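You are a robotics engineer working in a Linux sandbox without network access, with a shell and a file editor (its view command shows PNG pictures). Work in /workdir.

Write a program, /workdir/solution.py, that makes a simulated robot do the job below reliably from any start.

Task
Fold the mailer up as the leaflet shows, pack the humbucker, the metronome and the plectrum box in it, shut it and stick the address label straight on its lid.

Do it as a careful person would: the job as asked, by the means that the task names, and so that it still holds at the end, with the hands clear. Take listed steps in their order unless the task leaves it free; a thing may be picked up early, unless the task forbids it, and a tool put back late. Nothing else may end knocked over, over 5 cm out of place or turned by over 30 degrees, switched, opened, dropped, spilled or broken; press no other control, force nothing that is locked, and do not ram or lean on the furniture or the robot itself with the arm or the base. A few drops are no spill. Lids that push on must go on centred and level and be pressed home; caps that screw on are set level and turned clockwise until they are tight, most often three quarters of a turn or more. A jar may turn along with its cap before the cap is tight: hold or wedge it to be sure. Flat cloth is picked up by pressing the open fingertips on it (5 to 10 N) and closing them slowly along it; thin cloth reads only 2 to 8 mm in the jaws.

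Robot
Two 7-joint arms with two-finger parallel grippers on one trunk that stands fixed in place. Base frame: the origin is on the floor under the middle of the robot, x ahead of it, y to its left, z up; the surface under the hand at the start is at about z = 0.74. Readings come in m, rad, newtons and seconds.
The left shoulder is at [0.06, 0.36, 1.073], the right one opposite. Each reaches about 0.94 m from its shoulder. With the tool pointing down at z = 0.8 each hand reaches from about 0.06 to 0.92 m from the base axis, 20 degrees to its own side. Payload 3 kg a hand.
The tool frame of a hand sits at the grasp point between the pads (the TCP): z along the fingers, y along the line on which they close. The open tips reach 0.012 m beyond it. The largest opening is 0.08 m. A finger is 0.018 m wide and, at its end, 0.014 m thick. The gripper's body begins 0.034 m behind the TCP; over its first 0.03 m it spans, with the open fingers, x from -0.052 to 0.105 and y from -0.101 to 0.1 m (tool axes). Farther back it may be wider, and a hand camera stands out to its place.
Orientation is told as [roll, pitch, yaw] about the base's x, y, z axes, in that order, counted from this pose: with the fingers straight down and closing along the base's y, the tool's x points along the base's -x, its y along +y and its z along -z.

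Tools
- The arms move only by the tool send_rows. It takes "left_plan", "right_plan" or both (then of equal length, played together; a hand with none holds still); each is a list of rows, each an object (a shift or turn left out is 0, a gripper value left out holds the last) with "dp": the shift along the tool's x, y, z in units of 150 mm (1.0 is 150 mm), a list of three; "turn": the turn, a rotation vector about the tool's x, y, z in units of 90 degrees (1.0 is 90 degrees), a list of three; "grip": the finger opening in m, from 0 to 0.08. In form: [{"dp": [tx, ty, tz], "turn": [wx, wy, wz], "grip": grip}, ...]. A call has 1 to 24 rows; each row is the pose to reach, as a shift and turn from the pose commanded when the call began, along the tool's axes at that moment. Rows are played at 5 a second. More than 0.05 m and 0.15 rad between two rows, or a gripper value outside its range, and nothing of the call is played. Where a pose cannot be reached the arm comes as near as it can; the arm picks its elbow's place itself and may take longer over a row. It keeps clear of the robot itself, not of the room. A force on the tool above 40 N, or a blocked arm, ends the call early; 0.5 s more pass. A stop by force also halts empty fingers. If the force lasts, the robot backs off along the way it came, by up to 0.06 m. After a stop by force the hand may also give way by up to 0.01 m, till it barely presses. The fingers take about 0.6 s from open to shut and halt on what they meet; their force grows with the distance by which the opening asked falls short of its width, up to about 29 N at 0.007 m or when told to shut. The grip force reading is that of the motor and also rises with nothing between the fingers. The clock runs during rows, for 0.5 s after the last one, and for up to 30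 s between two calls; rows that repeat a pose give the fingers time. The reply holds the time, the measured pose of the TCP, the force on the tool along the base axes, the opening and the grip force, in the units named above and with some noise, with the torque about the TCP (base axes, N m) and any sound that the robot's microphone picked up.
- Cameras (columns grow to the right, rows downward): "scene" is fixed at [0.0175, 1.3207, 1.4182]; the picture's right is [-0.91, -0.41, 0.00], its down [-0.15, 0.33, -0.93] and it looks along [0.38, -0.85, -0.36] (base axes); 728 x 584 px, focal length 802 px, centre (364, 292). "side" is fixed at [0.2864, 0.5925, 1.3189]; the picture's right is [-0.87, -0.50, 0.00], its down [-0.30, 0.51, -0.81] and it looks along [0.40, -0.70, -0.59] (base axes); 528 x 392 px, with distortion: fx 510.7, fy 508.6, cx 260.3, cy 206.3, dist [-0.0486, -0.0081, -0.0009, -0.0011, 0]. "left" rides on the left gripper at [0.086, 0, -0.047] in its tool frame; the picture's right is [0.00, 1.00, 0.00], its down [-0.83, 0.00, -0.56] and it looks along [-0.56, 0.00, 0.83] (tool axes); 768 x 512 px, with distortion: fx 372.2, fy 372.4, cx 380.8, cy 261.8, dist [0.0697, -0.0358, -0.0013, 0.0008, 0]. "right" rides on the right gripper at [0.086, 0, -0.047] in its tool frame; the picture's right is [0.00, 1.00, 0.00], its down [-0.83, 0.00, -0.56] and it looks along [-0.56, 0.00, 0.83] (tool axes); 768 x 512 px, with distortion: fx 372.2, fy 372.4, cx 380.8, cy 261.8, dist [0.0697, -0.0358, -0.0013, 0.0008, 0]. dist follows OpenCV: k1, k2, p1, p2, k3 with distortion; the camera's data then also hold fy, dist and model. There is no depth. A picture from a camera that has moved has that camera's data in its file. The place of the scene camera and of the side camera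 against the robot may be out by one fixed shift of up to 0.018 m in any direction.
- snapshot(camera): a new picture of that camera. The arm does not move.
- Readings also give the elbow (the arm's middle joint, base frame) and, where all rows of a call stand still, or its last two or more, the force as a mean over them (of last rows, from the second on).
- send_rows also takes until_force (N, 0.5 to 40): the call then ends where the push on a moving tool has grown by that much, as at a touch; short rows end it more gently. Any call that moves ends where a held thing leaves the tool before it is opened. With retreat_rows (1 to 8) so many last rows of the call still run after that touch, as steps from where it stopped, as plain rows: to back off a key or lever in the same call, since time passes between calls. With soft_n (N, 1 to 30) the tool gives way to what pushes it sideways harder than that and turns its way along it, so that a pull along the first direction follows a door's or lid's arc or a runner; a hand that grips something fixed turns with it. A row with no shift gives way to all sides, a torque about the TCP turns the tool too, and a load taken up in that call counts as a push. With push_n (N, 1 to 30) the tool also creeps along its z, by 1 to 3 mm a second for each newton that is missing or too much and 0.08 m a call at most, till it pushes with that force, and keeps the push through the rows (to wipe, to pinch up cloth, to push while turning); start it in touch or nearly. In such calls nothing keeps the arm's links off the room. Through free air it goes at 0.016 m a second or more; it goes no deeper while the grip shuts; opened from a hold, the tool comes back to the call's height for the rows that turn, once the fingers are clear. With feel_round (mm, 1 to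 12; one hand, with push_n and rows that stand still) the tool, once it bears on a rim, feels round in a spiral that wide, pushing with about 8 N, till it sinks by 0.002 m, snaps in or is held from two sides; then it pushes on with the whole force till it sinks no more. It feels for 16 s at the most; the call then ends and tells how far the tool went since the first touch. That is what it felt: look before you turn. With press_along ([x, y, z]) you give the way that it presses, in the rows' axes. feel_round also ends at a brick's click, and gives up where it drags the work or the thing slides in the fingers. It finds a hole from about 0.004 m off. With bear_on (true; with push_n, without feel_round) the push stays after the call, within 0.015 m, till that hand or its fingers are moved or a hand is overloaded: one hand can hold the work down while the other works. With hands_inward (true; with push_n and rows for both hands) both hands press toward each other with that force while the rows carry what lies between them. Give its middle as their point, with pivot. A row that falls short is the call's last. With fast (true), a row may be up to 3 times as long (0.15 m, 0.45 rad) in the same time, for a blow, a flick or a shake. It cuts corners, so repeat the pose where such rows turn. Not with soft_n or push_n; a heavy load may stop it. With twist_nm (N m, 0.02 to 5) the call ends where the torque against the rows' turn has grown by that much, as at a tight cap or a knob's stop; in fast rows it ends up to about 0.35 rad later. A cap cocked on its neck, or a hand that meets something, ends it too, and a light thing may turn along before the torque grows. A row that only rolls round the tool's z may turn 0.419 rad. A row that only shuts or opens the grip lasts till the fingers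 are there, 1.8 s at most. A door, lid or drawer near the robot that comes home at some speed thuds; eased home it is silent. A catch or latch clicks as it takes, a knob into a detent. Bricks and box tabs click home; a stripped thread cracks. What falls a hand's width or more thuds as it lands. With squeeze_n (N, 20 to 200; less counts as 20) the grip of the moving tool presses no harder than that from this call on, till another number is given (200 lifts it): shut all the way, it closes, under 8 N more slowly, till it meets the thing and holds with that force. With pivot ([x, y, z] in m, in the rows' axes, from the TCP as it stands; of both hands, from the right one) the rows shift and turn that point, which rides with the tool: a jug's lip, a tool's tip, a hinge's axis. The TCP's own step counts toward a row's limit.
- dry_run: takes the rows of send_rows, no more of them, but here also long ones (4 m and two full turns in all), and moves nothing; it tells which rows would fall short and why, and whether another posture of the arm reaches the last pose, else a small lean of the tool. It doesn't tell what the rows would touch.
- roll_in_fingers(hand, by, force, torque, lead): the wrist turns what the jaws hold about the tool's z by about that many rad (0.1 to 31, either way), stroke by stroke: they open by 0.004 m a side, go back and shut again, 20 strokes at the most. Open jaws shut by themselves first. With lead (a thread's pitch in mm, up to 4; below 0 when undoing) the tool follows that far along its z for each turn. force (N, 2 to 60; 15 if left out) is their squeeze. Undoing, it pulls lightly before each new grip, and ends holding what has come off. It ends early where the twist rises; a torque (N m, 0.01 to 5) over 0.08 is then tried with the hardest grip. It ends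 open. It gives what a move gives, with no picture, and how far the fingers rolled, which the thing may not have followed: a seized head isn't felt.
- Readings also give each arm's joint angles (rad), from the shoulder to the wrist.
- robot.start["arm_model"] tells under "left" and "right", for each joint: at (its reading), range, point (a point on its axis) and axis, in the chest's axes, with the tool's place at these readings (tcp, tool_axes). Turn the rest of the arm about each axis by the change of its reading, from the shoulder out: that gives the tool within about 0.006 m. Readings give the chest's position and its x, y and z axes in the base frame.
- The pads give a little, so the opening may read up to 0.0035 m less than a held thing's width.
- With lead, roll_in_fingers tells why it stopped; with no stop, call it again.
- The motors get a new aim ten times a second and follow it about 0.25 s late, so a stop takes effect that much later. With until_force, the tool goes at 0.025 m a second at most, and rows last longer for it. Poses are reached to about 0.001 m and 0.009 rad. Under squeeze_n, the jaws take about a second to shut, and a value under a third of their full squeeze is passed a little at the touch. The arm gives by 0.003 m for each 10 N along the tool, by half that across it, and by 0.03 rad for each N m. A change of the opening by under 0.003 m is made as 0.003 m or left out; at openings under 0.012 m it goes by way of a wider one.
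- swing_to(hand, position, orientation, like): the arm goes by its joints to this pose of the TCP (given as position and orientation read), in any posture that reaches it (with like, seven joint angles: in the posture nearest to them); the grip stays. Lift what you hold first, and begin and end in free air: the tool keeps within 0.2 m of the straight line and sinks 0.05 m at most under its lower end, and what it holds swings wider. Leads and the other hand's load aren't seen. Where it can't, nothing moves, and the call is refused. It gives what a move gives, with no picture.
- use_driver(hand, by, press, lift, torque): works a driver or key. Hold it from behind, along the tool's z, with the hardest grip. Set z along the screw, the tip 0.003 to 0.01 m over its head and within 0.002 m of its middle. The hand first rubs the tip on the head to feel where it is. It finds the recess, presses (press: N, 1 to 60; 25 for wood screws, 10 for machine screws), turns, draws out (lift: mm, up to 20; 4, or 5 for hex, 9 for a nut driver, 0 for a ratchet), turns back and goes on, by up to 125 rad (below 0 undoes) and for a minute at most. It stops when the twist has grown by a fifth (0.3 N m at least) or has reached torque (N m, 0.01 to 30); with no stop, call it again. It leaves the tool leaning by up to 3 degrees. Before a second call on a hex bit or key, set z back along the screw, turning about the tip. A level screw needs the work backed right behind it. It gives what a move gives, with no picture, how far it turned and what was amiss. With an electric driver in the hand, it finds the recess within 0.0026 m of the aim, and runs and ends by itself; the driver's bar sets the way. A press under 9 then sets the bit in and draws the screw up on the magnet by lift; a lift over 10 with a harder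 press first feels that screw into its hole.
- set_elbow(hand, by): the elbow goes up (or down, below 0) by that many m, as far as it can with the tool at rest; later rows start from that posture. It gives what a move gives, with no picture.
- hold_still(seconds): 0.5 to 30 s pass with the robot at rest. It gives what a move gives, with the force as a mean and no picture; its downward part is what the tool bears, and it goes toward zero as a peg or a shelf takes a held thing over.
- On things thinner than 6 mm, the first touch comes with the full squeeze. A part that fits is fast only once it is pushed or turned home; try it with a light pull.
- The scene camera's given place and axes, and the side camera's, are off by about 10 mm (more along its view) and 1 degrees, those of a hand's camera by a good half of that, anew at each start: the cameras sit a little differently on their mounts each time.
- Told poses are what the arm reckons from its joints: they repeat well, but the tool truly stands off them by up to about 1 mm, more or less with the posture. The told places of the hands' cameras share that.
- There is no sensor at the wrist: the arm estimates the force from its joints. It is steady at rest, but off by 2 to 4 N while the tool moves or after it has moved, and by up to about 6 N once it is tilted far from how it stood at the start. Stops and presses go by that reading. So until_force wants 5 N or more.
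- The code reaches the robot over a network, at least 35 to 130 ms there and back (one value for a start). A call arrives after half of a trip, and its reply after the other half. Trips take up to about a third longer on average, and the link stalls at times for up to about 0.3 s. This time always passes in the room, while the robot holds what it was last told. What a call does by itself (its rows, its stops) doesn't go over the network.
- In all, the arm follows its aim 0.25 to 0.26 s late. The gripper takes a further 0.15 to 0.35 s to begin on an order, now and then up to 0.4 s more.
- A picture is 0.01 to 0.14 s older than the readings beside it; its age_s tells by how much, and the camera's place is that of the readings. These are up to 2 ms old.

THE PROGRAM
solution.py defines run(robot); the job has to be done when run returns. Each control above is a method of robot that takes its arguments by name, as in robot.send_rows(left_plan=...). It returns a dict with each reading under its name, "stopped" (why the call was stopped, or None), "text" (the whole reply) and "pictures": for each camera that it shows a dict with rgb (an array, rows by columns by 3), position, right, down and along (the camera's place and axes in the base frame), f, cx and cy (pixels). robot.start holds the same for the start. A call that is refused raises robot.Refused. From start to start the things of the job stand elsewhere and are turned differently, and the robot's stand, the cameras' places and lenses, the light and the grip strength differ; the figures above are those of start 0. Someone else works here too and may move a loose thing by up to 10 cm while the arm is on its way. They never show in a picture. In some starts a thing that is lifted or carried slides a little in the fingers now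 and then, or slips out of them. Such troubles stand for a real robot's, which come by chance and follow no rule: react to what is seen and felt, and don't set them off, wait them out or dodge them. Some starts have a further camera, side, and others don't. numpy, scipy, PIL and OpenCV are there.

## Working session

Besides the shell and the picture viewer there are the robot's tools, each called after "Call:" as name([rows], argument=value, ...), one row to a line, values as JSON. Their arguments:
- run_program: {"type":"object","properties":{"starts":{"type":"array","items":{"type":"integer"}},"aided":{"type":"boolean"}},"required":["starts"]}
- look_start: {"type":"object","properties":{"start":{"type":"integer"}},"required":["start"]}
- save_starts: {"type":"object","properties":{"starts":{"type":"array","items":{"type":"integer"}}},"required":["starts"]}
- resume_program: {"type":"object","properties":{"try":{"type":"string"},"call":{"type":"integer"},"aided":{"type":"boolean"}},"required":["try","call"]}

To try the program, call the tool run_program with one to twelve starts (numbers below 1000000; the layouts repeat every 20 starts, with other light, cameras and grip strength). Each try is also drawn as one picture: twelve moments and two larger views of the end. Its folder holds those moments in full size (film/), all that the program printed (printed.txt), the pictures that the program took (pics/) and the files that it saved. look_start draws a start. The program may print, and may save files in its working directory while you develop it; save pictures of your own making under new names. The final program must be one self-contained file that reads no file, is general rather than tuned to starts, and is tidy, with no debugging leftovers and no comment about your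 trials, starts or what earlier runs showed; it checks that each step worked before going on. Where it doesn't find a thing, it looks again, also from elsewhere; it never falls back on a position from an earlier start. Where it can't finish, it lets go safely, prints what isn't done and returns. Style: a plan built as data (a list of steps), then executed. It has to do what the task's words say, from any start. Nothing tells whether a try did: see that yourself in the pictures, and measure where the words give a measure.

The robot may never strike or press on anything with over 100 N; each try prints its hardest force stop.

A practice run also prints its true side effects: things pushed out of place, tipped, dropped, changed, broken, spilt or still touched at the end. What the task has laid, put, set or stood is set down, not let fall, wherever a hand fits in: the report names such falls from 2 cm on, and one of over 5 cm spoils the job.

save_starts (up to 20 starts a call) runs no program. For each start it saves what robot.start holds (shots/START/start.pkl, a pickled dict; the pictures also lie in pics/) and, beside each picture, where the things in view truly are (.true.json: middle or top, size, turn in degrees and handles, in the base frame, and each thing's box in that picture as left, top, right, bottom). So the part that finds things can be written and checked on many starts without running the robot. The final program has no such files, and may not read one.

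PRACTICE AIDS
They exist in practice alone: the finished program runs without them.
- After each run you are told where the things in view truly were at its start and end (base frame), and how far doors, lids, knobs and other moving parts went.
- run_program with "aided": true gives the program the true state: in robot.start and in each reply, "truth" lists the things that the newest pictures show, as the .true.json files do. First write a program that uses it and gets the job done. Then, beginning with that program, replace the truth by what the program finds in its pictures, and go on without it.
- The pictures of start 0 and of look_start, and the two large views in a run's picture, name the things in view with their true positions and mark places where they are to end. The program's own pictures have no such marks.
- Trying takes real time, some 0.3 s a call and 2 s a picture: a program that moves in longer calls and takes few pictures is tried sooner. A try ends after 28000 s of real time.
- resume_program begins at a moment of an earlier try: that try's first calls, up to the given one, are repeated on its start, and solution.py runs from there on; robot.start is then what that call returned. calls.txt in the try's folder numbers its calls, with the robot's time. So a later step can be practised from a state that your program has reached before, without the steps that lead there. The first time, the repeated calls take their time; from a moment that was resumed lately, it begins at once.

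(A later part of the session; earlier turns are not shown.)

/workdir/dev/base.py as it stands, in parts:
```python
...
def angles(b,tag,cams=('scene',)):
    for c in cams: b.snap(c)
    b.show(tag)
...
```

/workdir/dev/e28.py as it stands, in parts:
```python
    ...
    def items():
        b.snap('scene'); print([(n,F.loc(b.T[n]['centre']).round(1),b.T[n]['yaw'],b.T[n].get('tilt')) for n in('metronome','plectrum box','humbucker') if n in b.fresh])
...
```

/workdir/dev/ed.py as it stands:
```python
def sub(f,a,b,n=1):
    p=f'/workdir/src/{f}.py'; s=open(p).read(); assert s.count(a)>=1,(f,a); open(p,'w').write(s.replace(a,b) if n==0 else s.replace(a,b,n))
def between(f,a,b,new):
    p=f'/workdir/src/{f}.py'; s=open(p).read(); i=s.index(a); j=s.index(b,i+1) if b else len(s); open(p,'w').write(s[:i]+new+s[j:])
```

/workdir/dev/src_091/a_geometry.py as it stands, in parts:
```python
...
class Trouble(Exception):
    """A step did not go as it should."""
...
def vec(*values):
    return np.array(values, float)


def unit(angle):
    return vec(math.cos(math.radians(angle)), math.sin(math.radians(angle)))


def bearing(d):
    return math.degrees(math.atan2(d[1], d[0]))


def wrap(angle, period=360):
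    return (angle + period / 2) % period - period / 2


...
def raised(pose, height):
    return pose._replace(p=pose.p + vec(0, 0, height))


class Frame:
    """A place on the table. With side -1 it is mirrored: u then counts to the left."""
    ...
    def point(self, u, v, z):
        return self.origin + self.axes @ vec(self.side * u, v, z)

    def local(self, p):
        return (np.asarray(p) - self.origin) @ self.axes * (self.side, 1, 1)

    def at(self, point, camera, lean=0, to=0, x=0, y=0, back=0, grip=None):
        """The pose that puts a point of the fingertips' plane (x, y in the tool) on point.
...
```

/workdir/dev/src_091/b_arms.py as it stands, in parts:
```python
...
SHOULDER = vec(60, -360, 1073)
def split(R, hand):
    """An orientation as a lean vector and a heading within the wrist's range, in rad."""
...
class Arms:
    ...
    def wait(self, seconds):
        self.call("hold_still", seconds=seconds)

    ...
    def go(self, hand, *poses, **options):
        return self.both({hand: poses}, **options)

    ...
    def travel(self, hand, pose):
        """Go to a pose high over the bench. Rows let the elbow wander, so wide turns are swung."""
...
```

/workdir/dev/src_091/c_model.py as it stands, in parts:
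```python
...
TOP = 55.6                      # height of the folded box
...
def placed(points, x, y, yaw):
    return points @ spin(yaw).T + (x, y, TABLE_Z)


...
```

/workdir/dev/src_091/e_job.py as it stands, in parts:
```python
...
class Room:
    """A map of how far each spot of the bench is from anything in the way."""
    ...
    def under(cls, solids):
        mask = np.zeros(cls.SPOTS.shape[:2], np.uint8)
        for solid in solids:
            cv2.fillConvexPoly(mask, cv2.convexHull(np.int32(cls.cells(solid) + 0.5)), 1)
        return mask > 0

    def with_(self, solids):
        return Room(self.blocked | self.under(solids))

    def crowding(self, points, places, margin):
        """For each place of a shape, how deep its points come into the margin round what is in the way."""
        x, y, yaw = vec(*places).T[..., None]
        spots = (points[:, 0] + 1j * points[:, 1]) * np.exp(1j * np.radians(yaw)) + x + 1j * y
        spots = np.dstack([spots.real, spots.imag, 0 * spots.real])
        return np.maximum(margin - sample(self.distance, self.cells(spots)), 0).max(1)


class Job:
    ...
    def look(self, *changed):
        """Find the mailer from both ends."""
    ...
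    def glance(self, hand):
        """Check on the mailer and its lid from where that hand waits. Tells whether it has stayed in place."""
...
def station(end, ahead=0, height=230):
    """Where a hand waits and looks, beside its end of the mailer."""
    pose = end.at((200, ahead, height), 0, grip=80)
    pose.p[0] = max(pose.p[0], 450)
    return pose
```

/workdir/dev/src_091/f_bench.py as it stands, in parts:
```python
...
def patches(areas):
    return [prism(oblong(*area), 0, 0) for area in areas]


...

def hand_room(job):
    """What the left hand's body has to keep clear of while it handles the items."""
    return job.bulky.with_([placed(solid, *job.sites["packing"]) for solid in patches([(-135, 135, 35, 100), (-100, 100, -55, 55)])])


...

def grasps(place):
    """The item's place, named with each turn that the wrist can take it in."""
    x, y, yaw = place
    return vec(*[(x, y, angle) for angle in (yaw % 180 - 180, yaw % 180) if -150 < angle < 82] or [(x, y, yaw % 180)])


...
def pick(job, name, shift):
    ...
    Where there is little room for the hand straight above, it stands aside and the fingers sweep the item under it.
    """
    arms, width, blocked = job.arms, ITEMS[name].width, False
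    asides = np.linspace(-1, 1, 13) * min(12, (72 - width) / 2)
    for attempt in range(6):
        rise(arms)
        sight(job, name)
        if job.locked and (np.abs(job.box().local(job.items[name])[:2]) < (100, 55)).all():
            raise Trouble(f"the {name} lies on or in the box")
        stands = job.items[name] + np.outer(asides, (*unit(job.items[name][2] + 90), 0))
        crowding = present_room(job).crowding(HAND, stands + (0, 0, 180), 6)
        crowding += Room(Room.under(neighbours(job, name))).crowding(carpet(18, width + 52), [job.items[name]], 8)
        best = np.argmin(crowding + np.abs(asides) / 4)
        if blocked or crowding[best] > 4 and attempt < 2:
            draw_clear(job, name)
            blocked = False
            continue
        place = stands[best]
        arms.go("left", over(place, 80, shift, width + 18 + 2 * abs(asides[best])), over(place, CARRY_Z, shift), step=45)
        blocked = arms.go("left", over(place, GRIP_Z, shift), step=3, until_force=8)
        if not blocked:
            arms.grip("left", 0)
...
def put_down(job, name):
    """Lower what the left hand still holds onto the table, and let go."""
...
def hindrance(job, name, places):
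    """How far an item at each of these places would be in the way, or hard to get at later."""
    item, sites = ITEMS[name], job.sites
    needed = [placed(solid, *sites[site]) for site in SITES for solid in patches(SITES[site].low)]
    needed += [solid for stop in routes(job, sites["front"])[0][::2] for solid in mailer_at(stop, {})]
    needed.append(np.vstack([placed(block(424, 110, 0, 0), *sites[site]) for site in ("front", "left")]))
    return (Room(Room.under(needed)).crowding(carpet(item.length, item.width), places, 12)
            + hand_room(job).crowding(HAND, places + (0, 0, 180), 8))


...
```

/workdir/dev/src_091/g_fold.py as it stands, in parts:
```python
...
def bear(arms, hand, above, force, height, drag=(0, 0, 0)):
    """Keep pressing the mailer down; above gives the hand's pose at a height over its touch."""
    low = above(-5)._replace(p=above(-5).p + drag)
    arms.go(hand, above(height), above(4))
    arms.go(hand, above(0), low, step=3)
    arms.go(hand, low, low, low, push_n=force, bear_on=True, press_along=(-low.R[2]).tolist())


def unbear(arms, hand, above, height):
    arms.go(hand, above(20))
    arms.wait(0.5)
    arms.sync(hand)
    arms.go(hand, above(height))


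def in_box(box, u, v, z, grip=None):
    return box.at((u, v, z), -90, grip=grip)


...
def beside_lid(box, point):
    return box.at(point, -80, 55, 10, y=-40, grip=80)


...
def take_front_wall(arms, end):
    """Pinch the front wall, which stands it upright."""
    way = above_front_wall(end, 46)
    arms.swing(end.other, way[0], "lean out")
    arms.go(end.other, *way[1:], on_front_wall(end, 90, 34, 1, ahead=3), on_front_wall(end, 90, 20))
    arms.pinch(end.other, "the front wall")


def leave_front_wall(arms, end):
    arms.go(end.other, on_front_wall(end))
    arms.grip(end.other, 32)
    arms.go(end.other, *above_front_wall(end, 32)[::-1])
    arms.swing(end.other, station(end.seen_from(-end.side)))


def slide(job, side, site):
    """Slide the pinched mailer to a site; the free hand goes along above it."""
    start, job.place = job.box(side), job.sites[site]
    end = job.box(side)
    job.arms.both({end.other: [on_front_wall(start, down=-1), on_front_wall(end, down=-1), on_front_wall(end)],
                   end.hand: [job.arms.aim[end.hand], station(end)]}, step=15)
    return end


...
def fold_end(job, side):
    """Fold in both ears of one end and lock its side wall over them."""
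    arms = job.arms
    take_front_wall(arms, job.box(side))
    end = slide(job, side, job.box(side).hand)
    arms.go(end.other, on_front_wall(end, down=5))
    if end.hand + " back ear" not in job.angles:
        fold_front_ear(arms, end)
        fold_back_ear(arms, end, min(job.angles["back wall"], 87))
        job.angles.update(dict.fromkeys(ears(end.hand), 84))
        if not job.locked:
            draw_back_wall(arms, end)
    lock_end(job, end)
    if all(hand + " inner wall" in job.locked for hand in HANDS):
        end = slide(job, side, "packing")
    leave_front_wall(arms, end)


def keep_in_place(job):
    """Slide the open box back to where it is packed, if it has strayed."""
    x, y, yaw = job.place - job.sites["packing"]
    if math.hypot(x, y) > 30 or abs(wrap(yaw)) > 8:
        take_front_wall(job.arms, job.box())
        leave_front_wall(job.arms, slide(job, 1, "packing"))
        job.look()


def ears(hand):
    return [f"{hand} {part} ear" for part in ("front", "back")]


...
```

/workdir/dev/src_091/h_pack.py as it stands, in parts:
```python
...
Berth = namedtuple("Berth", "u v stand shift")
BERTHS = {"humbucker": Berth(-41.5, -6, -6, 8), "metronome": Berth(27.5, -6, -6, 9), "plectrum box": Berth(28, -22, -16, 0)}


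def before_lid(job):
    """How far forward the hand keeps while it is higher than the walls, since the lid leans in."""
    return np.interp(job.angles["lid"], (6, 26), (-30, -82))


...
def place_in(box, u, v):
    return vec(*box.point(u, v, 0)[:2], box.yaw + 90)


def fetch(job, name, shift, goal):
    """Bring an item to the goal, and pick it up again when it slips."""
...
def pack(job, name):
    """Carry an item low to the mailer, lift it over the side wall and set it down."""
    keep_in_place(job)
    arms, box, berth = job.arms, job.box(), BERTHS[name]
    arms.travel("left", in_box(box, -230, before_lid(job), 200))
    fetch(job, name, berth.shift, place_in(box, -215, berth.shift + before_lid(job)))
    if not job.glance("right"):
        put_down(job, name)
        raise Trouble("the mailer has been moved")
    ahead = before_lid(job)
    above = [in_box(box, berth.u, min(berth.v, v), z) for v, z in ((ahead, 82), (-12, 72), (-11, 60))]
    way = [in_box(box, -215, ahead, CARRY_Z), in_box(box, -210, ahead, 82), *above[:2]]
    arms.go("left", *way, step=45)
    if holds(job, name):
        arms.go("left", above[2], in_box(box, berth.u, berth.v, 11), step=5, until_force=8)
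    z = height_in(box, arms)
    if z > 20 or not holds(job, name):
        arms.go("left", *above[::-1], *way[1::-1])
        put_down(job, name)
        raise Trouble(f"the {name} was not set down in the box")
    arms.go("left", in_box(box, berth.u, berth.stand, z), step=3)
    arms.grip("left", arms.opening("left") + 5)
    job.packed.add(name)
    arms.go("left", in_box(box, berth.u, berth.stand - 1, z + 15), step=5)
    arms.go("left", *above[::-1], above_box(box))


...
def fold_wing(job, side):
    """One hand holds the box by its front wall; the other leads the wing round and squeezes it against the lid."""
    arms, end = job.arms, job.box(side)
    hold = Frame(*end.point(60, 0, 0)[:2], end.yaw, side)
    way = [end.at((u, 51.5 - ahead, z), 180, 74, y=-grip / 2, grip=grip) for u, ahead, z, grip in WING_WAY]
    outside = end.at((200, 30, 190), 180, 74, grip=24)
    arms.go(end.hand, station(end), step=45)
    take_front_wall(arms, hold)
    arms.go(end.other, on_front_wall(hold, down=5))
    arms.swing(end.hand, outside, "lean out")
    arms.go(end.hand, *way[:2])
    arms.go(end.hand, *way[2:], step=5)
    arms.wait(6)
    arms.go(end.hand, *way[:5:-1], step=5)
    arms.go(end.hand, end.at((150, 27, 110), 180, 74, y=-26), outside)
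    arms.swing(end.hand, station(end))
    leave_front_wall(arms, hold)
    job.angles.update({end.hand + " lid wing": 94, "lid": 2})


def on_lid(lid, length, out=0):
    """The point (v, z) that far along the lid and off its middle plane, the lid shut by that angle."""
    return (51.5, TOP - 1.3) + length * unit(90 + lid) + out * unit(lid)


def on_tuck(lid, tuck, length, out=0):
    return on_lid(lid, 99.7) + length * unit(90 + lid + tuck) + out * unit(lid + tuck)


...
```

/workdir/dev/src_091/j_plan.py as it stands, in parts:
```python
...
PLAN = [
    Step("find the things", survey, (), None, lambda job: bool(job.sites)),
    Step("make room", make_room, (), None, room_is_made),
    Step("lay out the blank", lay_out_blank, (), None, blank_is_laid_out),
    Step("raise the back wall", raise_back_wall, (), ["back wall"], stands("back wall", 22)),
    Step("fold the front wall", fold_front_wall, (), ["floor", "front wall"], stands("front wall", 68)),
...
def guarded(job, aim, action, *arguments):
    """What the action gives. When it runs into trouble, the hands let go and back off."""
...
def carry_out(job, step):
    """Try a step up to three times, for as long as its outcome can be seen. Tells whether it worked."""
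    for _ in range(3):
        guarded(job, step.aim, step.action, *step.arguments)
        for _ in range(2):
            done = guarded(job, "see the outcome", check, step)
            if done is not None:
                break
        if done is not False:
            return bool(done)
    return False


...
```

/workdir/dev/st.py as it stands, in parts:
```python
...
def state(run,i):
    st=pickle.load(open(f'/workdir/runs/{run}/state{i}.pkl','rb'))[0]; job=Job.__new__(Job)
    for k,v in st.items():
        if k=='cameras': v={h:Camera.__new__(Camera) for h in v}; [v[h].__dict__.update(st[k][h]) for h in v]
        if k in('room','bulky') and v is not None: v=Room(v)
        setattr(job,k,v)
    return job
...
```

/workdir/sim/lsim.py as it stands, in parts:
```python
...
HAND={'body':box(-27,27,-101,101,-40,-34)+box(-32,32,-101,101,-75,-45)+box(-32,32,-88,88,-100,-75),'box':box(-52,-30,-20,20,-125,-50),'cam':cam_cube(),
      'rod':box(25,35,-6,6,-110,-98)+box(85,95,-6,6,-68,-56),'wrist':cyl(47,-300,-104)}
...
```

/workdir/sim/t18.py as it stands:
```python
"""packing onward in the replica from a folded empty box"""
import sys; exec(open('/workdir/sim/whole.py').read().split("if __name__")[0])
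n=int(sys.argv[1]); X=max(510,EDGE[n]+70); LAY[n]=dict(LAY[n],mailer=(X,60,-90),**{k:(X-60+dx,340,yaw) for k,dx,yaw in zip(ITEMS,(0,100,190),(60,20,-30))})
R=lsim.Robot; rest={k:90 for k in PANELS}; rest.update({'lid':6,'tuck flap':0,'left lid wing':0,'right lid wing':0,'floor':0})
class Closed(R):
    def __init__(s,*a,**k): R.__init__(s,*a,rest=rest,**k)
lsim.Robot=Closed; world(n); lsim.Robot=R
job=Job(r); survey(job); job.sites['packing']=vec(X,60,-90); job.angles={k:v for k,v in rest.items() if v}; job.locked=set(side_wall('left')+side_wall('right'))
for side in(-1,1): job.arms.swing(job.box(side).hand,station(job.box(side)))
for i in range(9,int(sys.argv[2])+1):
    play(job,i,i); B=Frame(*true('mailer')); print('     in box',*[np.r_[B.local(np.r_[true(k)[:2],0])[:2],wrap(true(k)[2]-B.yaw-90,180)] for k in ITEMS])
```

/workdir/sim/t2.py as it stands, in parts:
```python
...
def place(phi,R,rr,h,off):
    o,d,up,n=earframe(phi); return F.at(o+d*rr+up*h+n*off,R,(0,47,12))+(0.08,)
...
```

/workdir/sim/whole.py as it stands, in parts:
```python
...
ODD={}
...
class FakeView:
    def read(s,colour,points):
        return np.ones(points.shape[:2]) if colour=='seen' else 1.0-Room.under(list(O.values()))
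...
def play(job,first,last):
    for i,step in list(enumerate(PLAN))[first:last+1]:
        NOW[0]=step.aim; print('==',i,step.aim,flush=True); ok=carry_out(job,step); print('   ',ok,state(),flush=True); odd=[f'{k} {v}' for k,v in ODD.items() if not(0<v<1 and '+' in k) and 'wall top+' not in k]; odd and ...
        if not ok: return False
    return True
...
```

```bash
cd /workdir; cat > /tmp/e1.py <<'EOF'
exec(open('dev/ed.py').read())
# sliding to a place
sub('g_fold','''def slide(job, side, site):
    """Slide the pinched mailer to a site; the free hand goes along above it."""
    start, job.place = job.box(side), job.sites[site]''','''def slide(job, side, place):
    """Slide the pinched mailer to a place; the free hand goes along above it."""
    start, job.place = job.box(side), place''')
sub('g_fold','end = slide(job, side, job.box(side).hand)','end = slide(job, side, job.sites[job.box(side).hand])')
sub('g_fold','end = slide(job, side, "packing")','end = slide(job, side, job.sites["packing"])')
between('g_fold','def keep_in_place','def ears(hand)','')
sub('h_pack','''def before_lid(job):
    """How far forward the hand keeps while it is higher than the walls, since the lid leans in."""
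    return np.interp(job.angles["lid"], (6, 26), (-30, -82))
''','''MOST_LEAN = 12                  # a lid that leans in farther leaves the hands no room


def on_lid(lid, length, out=0):
    """The point (v, z) that far along the lid and off its middle plane, the lid shut by that angle."""
    return (51.5, TOP - 1.3) + length * unit(90 + lid) + out * unit(lid)


def bend_lid_back(job, angle):
    """Hold the box down by its front corner and push the lid back to that angle."""
    arms, box, lid = job.arms, job.box(), job.angles["lid"]

    def on_corner(z):
        return box.at((-95, -42 - 0.4 * max(z - 4, 0), TOP + z), -90, 15, -110, x=-9, grip=0)

    def pushing(lid, u=64):
        return box.at((u, *on_lid(lid, 105, -13)), -100, 55, -10, y=-40, grip=80)

    way_in = [raised(pushing(lid + 12, 190), 40), pushing(lid + 12, 150), pushing(lid + 12)]
    arms.travel("left", in_box(box, -150, -80, 230))
    bear(arms, "left", on_corner, 15, 110)
    arms.go("right", *way_in)
    arms.go("right", *map(pushing, np.linspace(lid, angle, 8)), step=12)
    arms.wait(3)
    arms.go("right", pushing(lid / 2), *way_in[::-1], station(box))
    unbear(arms, "left", on_corner, 110)
    arms.go("left", in_box(box, -150, -80, 230))


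def move_box(job, place):
    take_front_wall(job.arms, job.box())
    leave_front_wall(job.arms, slide(job, 1, place))
    job.look()


def keep_in_place(job):
    """Stand the open box's lid up if it leans in, and slide the box back to where it is packed if it has strayed."""
    for angle in (-10, -22, -34):
        if job.angles["lid"] > MOST_LEAN:
            bend_lid_back(job, angle)
            job.look("lid")
    x, y, yaw = job.place - job.sites["packing"]
    if math.hypot(x, y) > 30 or abs(wrap(yaw)) > 8:
        move_box(job, job.sites["packing"])


def before_lid(job):
    """How far forward the hand keeps while it is higher than the walls, since the lid leans in."""
    return np.interp(job.angles["lid"], (6, MOST_LEAN), (-30, -46))
''')
sub('h_pack','''def on_lid(lid, length, out=0):
    """The point (v, z) that far along the lid and off its middle plane, the lid shut by that angle."""
    return (51.5, TOP - 1.3) + length * unit(90 + lid) + out * unit(lid)


def on_tuck''','def on_tuck')
sub('h_pack','''Berth(28, -22, -16, 0)}


MOST''','''Berth(28, -22, -16, 0)}
MOST''')
sub('h_pack','''    arms, box, berth = job.arms, job.box(), BERTHS[name]
    arms.travel("left", in_box(box, -230, before_lid(job), 200))
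    fetch(job, name, berth.shift, place_in(box, -215, berth.shift + before_lid(job)))
    if not job.glance("right"):
        put_down(job, name)
        raise Trouble("the mailer has been moved")
    ahead = before_lid(job)
''','''    arms, berth = job.arms, BERTHS[name]
    arms.travel("left", in_box(job.box(), -230, before_lid(job), 200))
    fetch(job, name, berth.shift, place_in(job.box(), -215, berth.shift + before_lid(job)))
    if not job.glance("right") or job.angles["lid"] > MOST_LEAN + 3:
        put_down(job, name)
        raise Trouble("the mailer or its lid has been moved")
    box, ahead = job.box(), before_lid(job)
''')
sub('h_pack','''    arms, end = job.arms, job.box(side)
    hold =''','''    keep_in_place(job)
    arms, end = job.arms, job.box(side)
    hold =''')
between('f_bench','def hand_room(job)','def grasps(place)','''def open_box(place):
    """What the left hand's body has to keep clear of while it handles the items."""
    return [placed(solid, *place) for solid in patches([(-135, 135, 35, 100), (-100, 100, -55, 55)])]


def present_room(job):
    return job.bulky.with_(open_box(job.place)) if job.locked else job.bulky


def box_is_too_near(job, place):
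    """Whether the open box is in the way of the hand over an item, or its lid in the way of the wrist."""
    wrist = place[:2] + 88 * unit(bearing(SHOULDER[:2] * (1, -1) - place[:2]))
    u, v, _ = job.box().local((*wrist, 0))
    return (math.hypot(max(abs(u) - 82, 0), v - 35) < 110
            or Room(Room.under(open_box(job.place))).crowding(HAND, [place + (0, 0, 180)], 0)[0] > 4)


''')
sub('f_bench','''            + hand_room(job).crowding(HAND''','''            + job.bulky.with_(open_box(sites["packing"])).crowding(HAND''')
sub('f_bench','''            raise Trouble(f"the {name} lies on or in the box")
''','''            raise Trouble(f"the {name} lies on or in the box")
        if job.locked and job.place[1] > job.sites["packing"][1] - 60 and box_is_too_near(job, job.items[name]):
            job.arms.travel("left", station(job.box(-1)))
            move_box(job, job.sites["packing"] - (0, 130, 0))
            continue
''')
sub('j_plan','''    """Try a step up to three times, for as long as its outcome can be seen. Tells whether it worked."""
    for _ in range(3):''','''    """Try a step up to four times, for as long as its outcome can be seen. Tells whether it worked."""
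    for _ in range(4):''')
EOF
python /tmp/e1.py; grep -n "hand_room" src/*.py; cat build.sh; cat sim/whole.py; sed -n 60,190p sim/lsim.py
```

```text
#!/bin/bash
# build.sh [dev files...] : concatenates the sources (and dev files) into solution.py
cd /workdir; cat src/[a-j]_*.py "$@" > solution.py; python3 -c "import ast;ast.parse(open('solution.py').read())"
"""whole job in the local replica with fake vision: whole.py layout [first step] [last step]"""
import sys,time,pickle,glob; sys.path.insert(0,'/workdir/sim'); import lsim,kin,mujoco
exec(''.join(open(f).read() for f in sorted(glob.glob('/workdir/src/[a-j]_*.py'))))
np.set_printoptions(precision=1,suppress=True,linewidth=200)
LAY=pickle.load(open('/workdir/sim/layouts.pkl','rb'))
LAY={n:{k:(v[0],v[1],v[2]+90) if k in('metronome','plectrum box') else v for k,v in LAY[n].items()} for n in range(20)}
EDGE=[450,450,350,300,400,250,350,300,400,350,350,250,350,350,450,250,300,450,250,250]
WALL=[.535,.525,.62,.545,.58,.64,.555,.585,.585,.52,.54,.545,.58,.54,.53,.535,.585,.595,.515,.555]
LEAF=[(910,150,910,-250),(870,150,850,-250),(850,100,830,-280),(740,240,720,-190),(870,110,870,-310),(710,120,730,-310),(810,270,750,-150),(690,160,730,-260),(870,120,790,-290),(820,130,800,-290),(820,110,820,-300),(710,60,700,-330),(780,160,760,-260),(800,180,800,-230),(850,280,950,-130),(720,120,640,-310),(750,160,780,-270),(850,50,940,-350),(720,260,720,-150),(680,270,700,-150)]
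LEAD={2:345,5:345,16:345,4:400,7:400,8:400,11:400,12:350}
def obstacles(n):
    e=EDGE[n]; x0,y0,x1,y1=LEAF[n]; yaw=bearing((x1-x0,y1-y0)); ly=LEAD.get(n,450)
    O={'leaflet':placed(np.array([(u,v,z) for u in(-210,210) for v,z in((0,0),(193,0),(96,265))],float),(x0+x1)/2,(y0+y1)/2,yaw),
       'leads':prism(oblong(e+40,e+260,ly,ly+12),740,752),'pedboard':prism(oblong(e+320,e+500,ly-15,ly+250),740,750),'pedals':prism(oblong(e+340,e+480,ly+5,ly+250),740,802),'wall':prism(oblong(0,1100,-WALL[n]*1000-50,-WALL[n]*1000),740,1600)}
    return O
import traceback
ODD={}
def watch(odd,arm):
    who=[f.name for f in traceback.extract_stack() if f.filename=='<string>' and f.name not in('both','go','call','grip','wait','carry_out','views_from')]; who=who[-1] if who[-1:]!=['swing'] and who else '/'.join(who[-2:])
    for k,v in odd.items(): k=who+' '+'+'.join(k); ODD[k]=max(ODD.get(k,0),float(v))
    for k,v in arm.items():
        if k!='apart' or v<.185: ODD[who+' '+k]=min(ODD.get(who+' '+k,9),v)
def world(n):
    global r,L,N,O
    N=n; L=LAY[n]; O=obstacles(n); lsim.EXTRA=''; A=''
    m=lambda k:(L[k][0]/1000,L[k][1]/1000,L[k][2])
    build0=getattr(lsim,'build0',lsim.build); lsim.build0=build0
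    def build(*a):
        x=build0(*a)
        return x.replace('</asset>',''.join(lsim.mesh(k,v) for k,v in O.items())+'</asset>').replace('</worldbody>',''.join(f'<geom name="{k}" type="mesh" mesh="{k}"/>' for k in O)+'</worldbody>')
    lsim.build=build
    r=lsim.Robot(m('mailer'),EDGE[n]/1000,{k:m(k) for k in ITEMS},m('feeder'),watch=watch); return r
rng=np.random.default_rng(0)
def true(name):
    t=next(t for t in r.truth() if t['name']==name); return vec(t['centre'][0]*1000,t['centre'][1]*1000,t['yaw'])
def true_angles(): return {t['name'][7:]:t['now'] for t in r.truth() if 'now' in t}
class FakeView:
    def read(s,colour,points):
        return np.ones(points.shape[:2]) if colour=='seen' else 1.0-Room.under(list(O.values()))
def fake_view(job,hand): job.cameras[hand]=None; return FakeView()
Job.view=fake_view
noise=lambda s:rng.normal(0,1,3)*(s,s,s/3)
find_mailer=lambda *a:true('mailer')
calibrate=lambda *a:(true('mailer')+noise(.6),.9)
fit_mailer=lambda v,p,angles,c:(true('mailer')+noise(.6),{k:true_angles().get(k,0) for k in angles},.9)
def find_item(v,name,centre,reach):
    p=true(name)+noise(1); return p if (np.abs(p[:2]-centre)<=vec(*reach)+8).all() else None
shows_in_box=lambda *a,**k:True
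find_feeder=lambda *a:vec(*L['address label'])
find_label=lambda v,centre,*a:vec(*centre)
label_in_hand=lambda job,spot:vec(spot.x,spot.y,spot.yaw)
find_edge=lambda v:EDGE[N]
def state():
    a=true_angles(); return f"t={r.d.time:.0f} {true('mailer')} "+' '.join(f"{''.join(w[0] for w in k.split())}{v:.0f}" for k,v in a.items() if v>3)+' | '+' '.join(str(true(k)) for k in ITEMS)
SWEPT={}; NOW=[None]
def record():
    glide=lsim.Robot.glide
    def g(s,*a,**k):
        out=glide(s,*a,**k); p=true('mailer'); F=Frame(*p[:2],-90)
        for i,n in enumerate(s.gn):
            if ':' in n:
                v=s.hull(i)[0]*1000
                if v[:,2].min()<830: 
                    w=np.vstack([v]+[v*t+np.roll(v,k,0)*(1-t) for k in(1,2,4) for t in(.25,.5,.75)]); SWEPT.setdefault(NOW[0],[]).append(F.local(w[w[:,2]<830]))
        return out
    lsim.Robot.glide=g
def play(job,first,last):
    for i,step in list(enumerate(PLAN))[first:last+1]:
        NOW[0]=step.aim; print('==',i,step.aim,flush=True); ok=carry_out(job,step); print('   ',ok,state(),flush=True); odd=[f'{k} {v}' for k,v in ODD.items() if not(0<v<1 and '+' in k) and 'wall top+' not in k]; odd and print('    !!','; '.join(odd)); ODD.clear()
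        if not ok: return False
    return True
if __name__=='__main__':
    world(int(sys.argv[1])); job=Job(r); record(); play(job,0,int(sys.argv[2]) if len(sys.argv)>2 else 99); print(job.sites); pickle.dump({k:np.vstack(v) for k,v in SWEPT.items()},open(f'/tmp/swept{N}.pkl','wb'))
    for n,(x,y,yaw) in items.items():
        sz,m=ITEMS[n]; A.append(mesh(n,box(-sz[0]/2,sz[0]/2,-sz[1]/2,sz[1]/2,-sz[2]/2,sz[2]/2)))
        W+=f'<body name="{n}" pos="{x} {y} {0.74+LIFT+sz[2]/2000}" euler="0 0 {math.radians(yaw)}"><freejoint name="{n}"/><geom name="{n}" type="mesh" mesh="{n}" mass="{m}"/></body>'
    W+=f'<geom name="table" type="box" pos="{edge+.35} 0 .72" size=".35 .9 .02"/><geom name="pedestal" type="box" pos="-.1 0 .6" size=".265 .5 .14"/>'
    W+=EXTRA
    if feeder: W+=f'<geom name="feeder" type="box" pos="{feeder[0]} {feeder[1]} .7775" size=".06 .059 .0375" euler="0 0 {math.radians(feeder[2])}"/>'
    return f'''<mujoco><compiler angle="radian"/><option timestep="0.001" integrator="implicitfast" cone="elliptic" impratio="20"><flag multiccd="enable"/></option>
<default><geom friction="0.48 0.004 0.0001" solref="0.004 1" solimp="0.97 0.995 0.001"/></default><asset>{"".join(A)}</asset><worldbody>{W}</worldbody><actuator>{act}</actuator><equality>{eq}</equality><contact>{ex}</contact></mujoco>'''
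class Robot:
    class Refused(Exception): pass
    def __init__(s,pose=(0.53,0,-90),edge=0.41,items={},feeder=None,rest={},watch=True):
        s.m=m=mujoco.MjModel.from_xml_string(build(edge,items,feeder)); s.d=d=mujoco.MjData(m)
        s.P=panels(); s.names=[p[0] for p in s.P[1:]]; s.L=np.array([p[5] for p in s.P[1:]])/1000
        s.j=np.array([m.joint(n).id for n in s.names]); s.q=m.jnt_qposadr[s.j]
        s.rest=np.array([float(rest.get(n,0)) for n in s.names]); s.peak=np.where(s.rest>0,s.rest/0.625+6.5,0)
        d.qpos[s.q]=np.radians(s.rest)
        a=m.joint('mailer').qposadr[0]; d.qpos[a:a+7]=[pose[0],pose[1],0.74,*Rot.from_euler('z',pose[2],degrees=True).as_quat(scalar_first=True)]
        s.latched=set(); s.click=False; s.cmd={}; s.g={'left':.08,'right':.08}; s.gnow=dict(s.g); s.hits={}; s.shots=[]; s.watch=watch; s.F={h:np.zeros(3) for h in s.g}; s.calls=0
        for h,y in(('left',.3),('right',-.3)): s.teleport(h,np.array([.5,y,1.05]),DOWN); [d.qpos.__setitem__(m.joint(f'{h}_f{k}').qposadr[0],.04) for k in(1,-1)]
        s.gn=[m.geom(i).name for i in range(m.ngeom)]; m.geom_friction[:,0]=[.8 if ':' in g else .45 for g in s.gn]
        s.J={h:kin.ik(h,[.2,0,.1,2.2,0,.9,.3],*s.cmd[h],40)[0] for h in s.g}; s.arm={}
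        s.run(0.3); s.start=dict(s.reply(),arm_model=kin._st['arm_model'])
    def teleport(s,h,p,R):
        a=s.m.joint(h).qposadr[0]; s.d.qpos[a:a+7]=[*p,*Rot.from_matrix(R).as_quat(scalar_first=True)]; s.aim(h,p,R); s.cmd[h]=(p,R)
    def aim(s,h,p,R):
        i=s.m.body(h+'_m').mocapid[0]; s.d.mocap_pos[i]=p; s.d.mocap_quat[i]=Rot.from_matrix(R).as_quat(scalar_first=True)
    def crease(s,dt):
        th=np.degrees(s.d.qpos[s.q]); s.peak=np.maximum(s.peak,th)
        s.rest=np.maximum(s.rest,0.52*(th-6.5))
        tgt=0.625*(th-6.5); s.rest+=np.maximum(tgt-s.rest,0)*min(1,dt/3)
        s.rest=np.minimum(s.rest,th+0.48*(s.peak-6.5)+6.5)
        back=np.maximum(0.48*(s.peak-6.5)+6.5,10); My=s.L*1.36*(1.0+HARD*s.peak)/(1+90*HARD)
        s.m.jnt_stiffness[s.j]=My/np.radians(back); s.m.qpos_spring[s.q]=np.radians(s.rest)
        for n in('left','right'):
            k=[s.names.index(n+x) for x in(' outer wall',' wall top',' inner wall')]
            if n not in s.latched and th[k[0]]>87 and th[k[1]]>82 and abs(th[k[0]]+th[k[1]]+th[k[2]]-270)<3.5: s.latched.add(n); s.click=True
            if n in s.latched: s.m.jnt_stiffness[s.j[k]]=8; s.m.qpos_spring[s.q[k]]=math.pi/2
    def tick(s):
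        m,d=s.m,s.d; s.crease(0.01)
        for h in s.g:
            s.gnow[h]+=np.clip(s.g[h]-s.gnow[h],-.0013,.0013)
            for k in(1,-1): d.ctrl[m.actuator(f'{h}_f{k}').id]=s.gnow[h]/2-(0.004 if s.gnow[h]<1e-6 else 0)
        mujoco.mj_step(m,d,10); s.n=getattr(s,'n',0)+1
        if s.n%3: return
        f=np.zeros(6); F={h:np.zeros(3) for h in s.g}
        for i,c in enumerate(d.contact):
            a,b=s.gn[c.geom1],s.gn[c.geom2]
            if ':' not in a and ':' not in b: continue
            mujoco.mj_contactForce(m,d,i,f); w=c.frame.reshape(3,3).T@f[:3]
            if ':' in a: F[a.split(':')[0]]-=w
            if ':' in b: F[b.split(':')[0]]+=w
            k=tuple(sorted((a.split('#')[0],b.split('#')[0])))
            if f[0]>0.02: s.hits[k]=max(s.hits.get(k,0),f[0])
        s.F=F
    def run(s,t):
        for _ in range(round(t/0.01)): s.tick()
    def pose(s,h): b=s.d.body(h); return b.xpos.copy(),b.xmat.reshape(3,3).copy()
    def truth(s):
        p,R=s.pose('base'); out=[{'name':'mailer','centre':[round(float(x),4) for x in p+R@[0,0,.0014]],'yaw':round(math.degrees(math.atan2(R[1,0],R[0,0])),1),'tilt':round(math.degrees(math.acos(min(1,R[2,2]))))}]
        for n,q in zip(s.names,s.q): out.append({'name':'mailer '+n,'now':math.degrees(s.d.qpos[q]),'centre':list(s.d.body(n).xipos.round(4))})
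        for n in ITEMS:
            if n in s.gn: p,R=s.pose(n); out.append({'name':n,'centre':list(p),'yaw':math.degrees(math.atan2(R[1,0],R[0,0]))})
        return out
    def reply(s,stopped=None):
        click,s.click=s.click,False
        r={'stopped':stopped,'text':(stopped or '')+('\nheard: click' if click else ''),'time':s.d.time,'truth':s.truth(),'pictures':{'scene':None,'left':None,'right':None}}
        for h in s.g:
            p,R=s.pose(h); r[h+'_position']=[round(float(x),4) for x in p]; r[h+'_orientation']=list(Rot.from_matrix(R@DOWN).as_euler('xyz'))
            r[h+'_ft_force']=[round(float(x),1) for x in s.F[h]]; r[h+'_gripper_width']=round(float(sum(s.d.joint(f'{h}_f{k}').qpos[0] for k in(1,-1))),4); r[h+'_elbow']=list(kin.fk(h,s.J[h])[2][3]); r[h+'_joint angles']=[round(float(x),3) for x in s.J[h]]
        if s.watch:
            odd={k:round(v,1) for k,v in s.hits.items() if any(':' in x and x.split(':')[1][:3] not in('tip','roo') for x in k) or all(':' in x for x in k) or any(x[:3] in('fee','lea','ped','wal') for x in k)}
            if odd and s.watch is True: print('   !! t=%.1f'%s.d.time,odd)
            if callable(s.watch): s.watch(odd,s.arm)
        if s.watch is True and s.arm: print('   ?? t=%.1f'%s.d.time,s.arm)
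        s.last=s.hits; s.hits={}; s.arm={}
        return r
    def glide(s,tg,t,until=None,F0=None):
        n=max(1,round(t/0.01)); c0=dict(s.cmd); w={h:Rot.from_matrix(c0[h][1].T@tg[h][1]).as_rotvec() for h in tg}
        s.joints(tg)
        for i in range(1,n+1):
            for h in tg:
                s.cmd[h]=(c0[h][0]+(tg[h][0]-c0[h][0])*i/n,c0[h][1]@Rot.from_rotvec(w[h]*i/n).as_matrix()); s.aim(h,*s.cmd[h])
            s.tick()
            for h in tg:
                if until and np.linalg.norm(s.F[h]-F0[h])>until: return 'the force on the tool changed by as much as was asked'
            for h in s.g:
                if np.linalg.norm(s.F[h])>40: s.cmd[h]=s.pose(h); s.aim(h,*s.cmd[h]); return f'{h} force passed its limit {s.F[h]}'
    def joints(s,tg):
        for h in tg:
            q0=s.J[h]; q,e=kin.ik(h,q0,*tg[h]); s.J[h]=q; lo,hi=kin.M[h]['range'].T; P=kin.fk(h,q)[2]
            if e>2e-3: s.arm[h+' reach']=round(float(e),3)
            k=np.minimum(q-lo,hi-q)
            if k.min()<.1: s.arm[f'{h} q{k.argmin()+1}']=round(float(q[k.argmin()]),2)
            if h=='right' and P[:,1].min()<-.41: s.arm['elbow y']=min(s.arm.get('elbow y',0),round(float(P[:,1].min()),3))
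        g=kin.skel(s.J['left'],s.J['right'])
        if g<.21: s.arm['apart']=min(s.arm.get('apart',1),round(float(g),3))
    def send_rows(s,left_plan=None,right_plan=None,until_force=None,**kw):
        plans={h:p for h,p in(('left',left_plan),('right',right_plan)) if p}; c0=dict(s.cmd); st=None; F0=dict(s.F)
        for i in range(len(next(iter(plans.values())))):
            tg={}; t=0.2
            for h,p in plans.items():
                r=p[i]; tg[h]=(c0[h][0]+c0[h][1]@np.array(r.get('dp',[0,0,0]))*.15,c0[h][1]@Rot.from_rotvec(np.array(r.get('turn',[0,0,0]))*math.pi/2).as_matrix())
                dist=np.linalg.norm(tg[h][0]-s.cmd[h][0])
                if until_force: t=max(t,dist/0.025)
                if 'grip' in r:
                    if dist<1e-6: t=max(t,abs(r['grip']-s.gnow[h])/.13+.1)
                    s.g[h]=r['grip']
            st=s.glide(tg,t,until_force,F0)
            if st: break
        if 'push_n' in kw:
            for h in plans:
                ax=s.cmd[h][1]@np.array(kw.get('press_along',[0,0,1]))
                for _ in range(6): s.glide({h:(s.cmd[h][0]+ax*np.clip((kw['push_n']+s.F[h]@ax)/3500,-.003,.003),s.cmd[h][1])},.1); s.run(.06)
        s.run(0.25); return s.reply(st)
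    def swing_to(s,hand,position,orientation,like=None):
        q0=s.J[hand]; q,e=kin.nearest(hand,q0 if like is None else like,np.array(position),Rot.from_euler('xyz',orientation).as_matrix()@DOWN)
        if e>1e-3: raise s.Refused('swing')
        for t in np.linspace(0,1,11)[1:]: s.J[hand]=q0+(q-q0)*t; s.glide({hand:kin.fk(hand,s.J[hand])[:2]},.15)
        s.run(.2); return s.reply()
    def hold_still(s,seconds):
        s.run(min(seconds,0.5)); rest=seconds-0.5
        while rest>0: s.crease(min(rest,2)); s.run(0.03); rest-=2
        return s.reply()
    def snapshot(s,camera=None): return s.reply()
    def dry_run(s,**k): return {'text':'every row is in reach'}
    def save(s):
        st=np.zeros(mujoco.mj_stateSize(s.m,mujoco.mjtState.mjSTATE_INTEGRATION)); mujoco.mj_getState(s.m,s.d,st,mujoco.mjtState.mjSTATE_INTEGRATION)
        return st,s.rest.copy(),s.peak.copy(),dict(s.cmd),dict(s.g),dict(s.gnow)
    def load(s,x):
        mujoco.mj_setState(s.m,s.d,x[0],mujoco.mjtState.mjSTATE_INTEGRATION); s.rest,s.peak,s.cmd,s.g,s.gnow=x[1].copy(),x[2].copy(),dict(x[3]),dict(x[4]),dict(x[5]); s.run(.03); s.start=s.reply()
    def still(s,ang={},**hands):
```

```bash
cd /workdir; cat > src/x_bump.py <<'EOF'

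# ================= disturbances for practice
def bump(job, angle):
    arms, box = job.arms, job.box()
    on_corner = lambda z: box.at((-95, -42 - 0.4 * max(z - 4, 0), TOP + z), -90, 15, -110, x=-9, grip=0)
    behind = lambda a, u=64: beside_lid(box, (u, *on_lid(a, 100, 13)))
    arms.travel("left", in_box(box, -150, -80, 230))
    bear(arms, "left", on_corner, 15, 110)
    arms.go("right", raised(behind(-12, 190), 40), behind(-12, 150), behind(-12), *map(behind, np.linspace(0, angle, 8)))
    arms.wait(2)
    arms.go("right", behind(angle / 2), behind(-5), behind(-5, 150), raised(behind(-5, 190), 40), station(box))
    unbear(arms, "left", on_corner, 110)
    arms.go("left", in_box(box, -150, -80, 230))
    job.look("lid"); print("   bumped to", angle, job.angles["lid"], job.place)
def misplace(job, name, u, v):
    site = job.sites["packing"]; spot = vec(*Frame(*site).point(u, v, 0)[:2], 60)
    move_box(job, site - (0, 130, 0))
    fetch(job, name, 0, spot); put_down(job, name)
    job.arms.travel("left", station(job.box(-1)))
    move_box(job, site); print("   misplaced", spot, job.place, job.angles["lid"])
_bend = bend_lid_back
def bend_lid_back(job, angle):
    print("   bend back from", job.angles["lid"], "to", angle, job.place); _bend(job, angle)
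_move_box = move_box
def move_box(job, place):
    print("   move box", job.place, "to", place, "lid", job.angles["lid"]); _move_box(job, place)
EOF
cat > sim/t19.py <<'EOF'
"""disturbed packing in the replica"""
exec(open('/workdir/sim/t18.py').read().split("for i in range(9")[0]); exec(open('/workdir/src/x_bump.py').read())
play(job,9,9)
if sys.argv[2]=='bump': bump(job,float(sys.argv[3]))
else: misplace(job,'metronome',-126,164)
print(state(),ODD); ODD.clear()
play(job,10,12)
EOF
(timeout 500 python sim/t19.py 1 bump 48 > /tmp/a.txt 2>&1 &) ; timeout 500 python sim/t19.py 1 mis > /tmp/b.txt 2>&1; sleep 5; cat /tmp/a.txt /tmp/b.txt
```

```text
== 9 pack the humbucker
    True t=65 [520.  60. -90.] fw90 bw90 l6 lfe90 lbe90 low90 lwt90 liw90 rfe90 rbe90 row90 rwt90 riw90 | [523.  101.2  -0.1] [560. 340.  20.] [650. 340. -30.]
   bumped to 48.0 19.320232477625385 [512.1  55.4 -95.7]
t=89 [511.3  55.8 -95.8] fw90 bw91 l19 lfe90 lbe90 low90 lwt90 liw90 rfe90 rbe90 row90 rwt90 riw90 | [518.5  96.5  -5.8] [560. 340.  20.] [650. 340. -30.] {'watch left:body+tuck flap': 9.8}
== 10 pack the metronome
   bend back from 19.320232477625385 to -10 [512.1  55.4 -95.7]
   bend back from 19.320232480088052 to -22 [516.6  56.4 -94. ]
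    True t=170 [518.9  56.5 -92.9] fw90 bw91 l11 lfe90 lbe90 low90 lwt90 liw90 rfe90 rbe90 row90 rwt90 riw90 | [524.1  99.5  -3. ] [521.5  28.7  -2.8] [650. 340. -30.]
    !! watch apart 0.181
== 11 push the metronome to the back
    True t=182 [518.9  56.5 -92.9] fw90 bw91 l11 lfe90 lbe90 low90 lwt90 liw90 rfe90 rbe90 row90 rwt90 riw90 | [524.1  99.5  -3. ] [543.3  27.7  -2.7] [650. 340. -30.]
== 12 pack the plectrum box
    True t=210 [518.9  56.5 -92.9] fw90 bw91 l11 lfe90 lbe90 low90 lwt90 liw90 rfe90 rbe90 row90 rwt90 riw90 | [524.1  99.5  -3. ] [543.3  27.7  -2.7] [502.4  28.6  -2.5]
    !! watch apart 0.181
== 9 pack the humbucker
    True t=65 [520.  60. -90.] fw90 bw90 l6 lfe90 lbe90 low90 lwt90 liw90 rfe90 rbe90 row90 rwt90 riw90 | [523.  101.2  -0.1] [560. 340.  20.] [650. 340. -30.]
   move box [520.2  60.6 -90. ] to [520. -70. -90.] lid 6.058529292213366
   move box [520.6 -71.2 -90. ] to [520.  60. -90.] lid 6.058527347499944
   misplaced [684. 186.  60.] [519.3  60.3 -90.1] 6.058527549306702
t=111 [519.9  60.6 -90.1] fw90 bw90 l6 lfe90 lbe90 low90 lwt90 liw90 rfe90 rbe90 row90 rwt90 riw90 | [525.8 101.2  -0.8] [683.9 185.6  60.2] [650. 340. -30.] {'watch left:body+tuck flap': 1.2, 'watch left:body+lid': 0.8}
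== 10 pack the metronome
   move box [519.3  60.3 -90.1] to [520. -70. -90.] lid 6.058527549306702
    True t=164 [520.1 -69.7 -89.9] fw90 bw90 l6 lfe90 lbe90 low90 lwt90 liw90 rfe90 rbe90 row90 rwt90 riw90 | [527.6 -25.5   1.4] [ 523.1  -97.  -179.9] [650. 340. -30.]
    !! watch apart 0.18
== 11 push the metronome to the back
   move box [520.9 -69.2 -89.8] to [520.  60. -90.] lid 6.057172296901378
    True t=192 [519.9  59.6 -90.3] fw90 bw90 l6 lfe90 lbe90 low90 lwt90 liw90 rfe90 rbe90 row90 rwt90 riw90 | [527.2  99.2  -2.8] [ 545.9   28.8 -179.8] [650. 340. -30.]
    !! watch left:body+lid 1.3; watch apart 0.181; watch left:box+tuck flap 0
== 12 pack the plectrum box
    True t=221 [519.9  59.6 -90.3] fw90 bw90 l6 lfe90 lbe90 low90 lwt90 liw90 rfe90 rbe90 row90 rwt90 riw90 | [527.2  99.2  -2.8] [ 545.9   28.8 -179.8] [505.8  32.5  -0.3]
    !! watch apart 0.179
```

```bash
cd /workdir; cat > src/x_hook.py <<'EOF'
_carry_out2 = carry_out
def carry_out(job, step):
    i = next(i for i, s in enumerate(PLAN) if s is step)
    if i == 10: guarded(job, "misplace", misplace, "metronome", -126, 164)
    if i == 12: guarded(job, "bump", bump, 38 + int(job.label[0]) % 3 * 4)
    return _carry_out2(job, step)
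EOF
./build.sh src/x_dev.py src/x_bump.py src/x_hook.py
```

```text
(no output)
```

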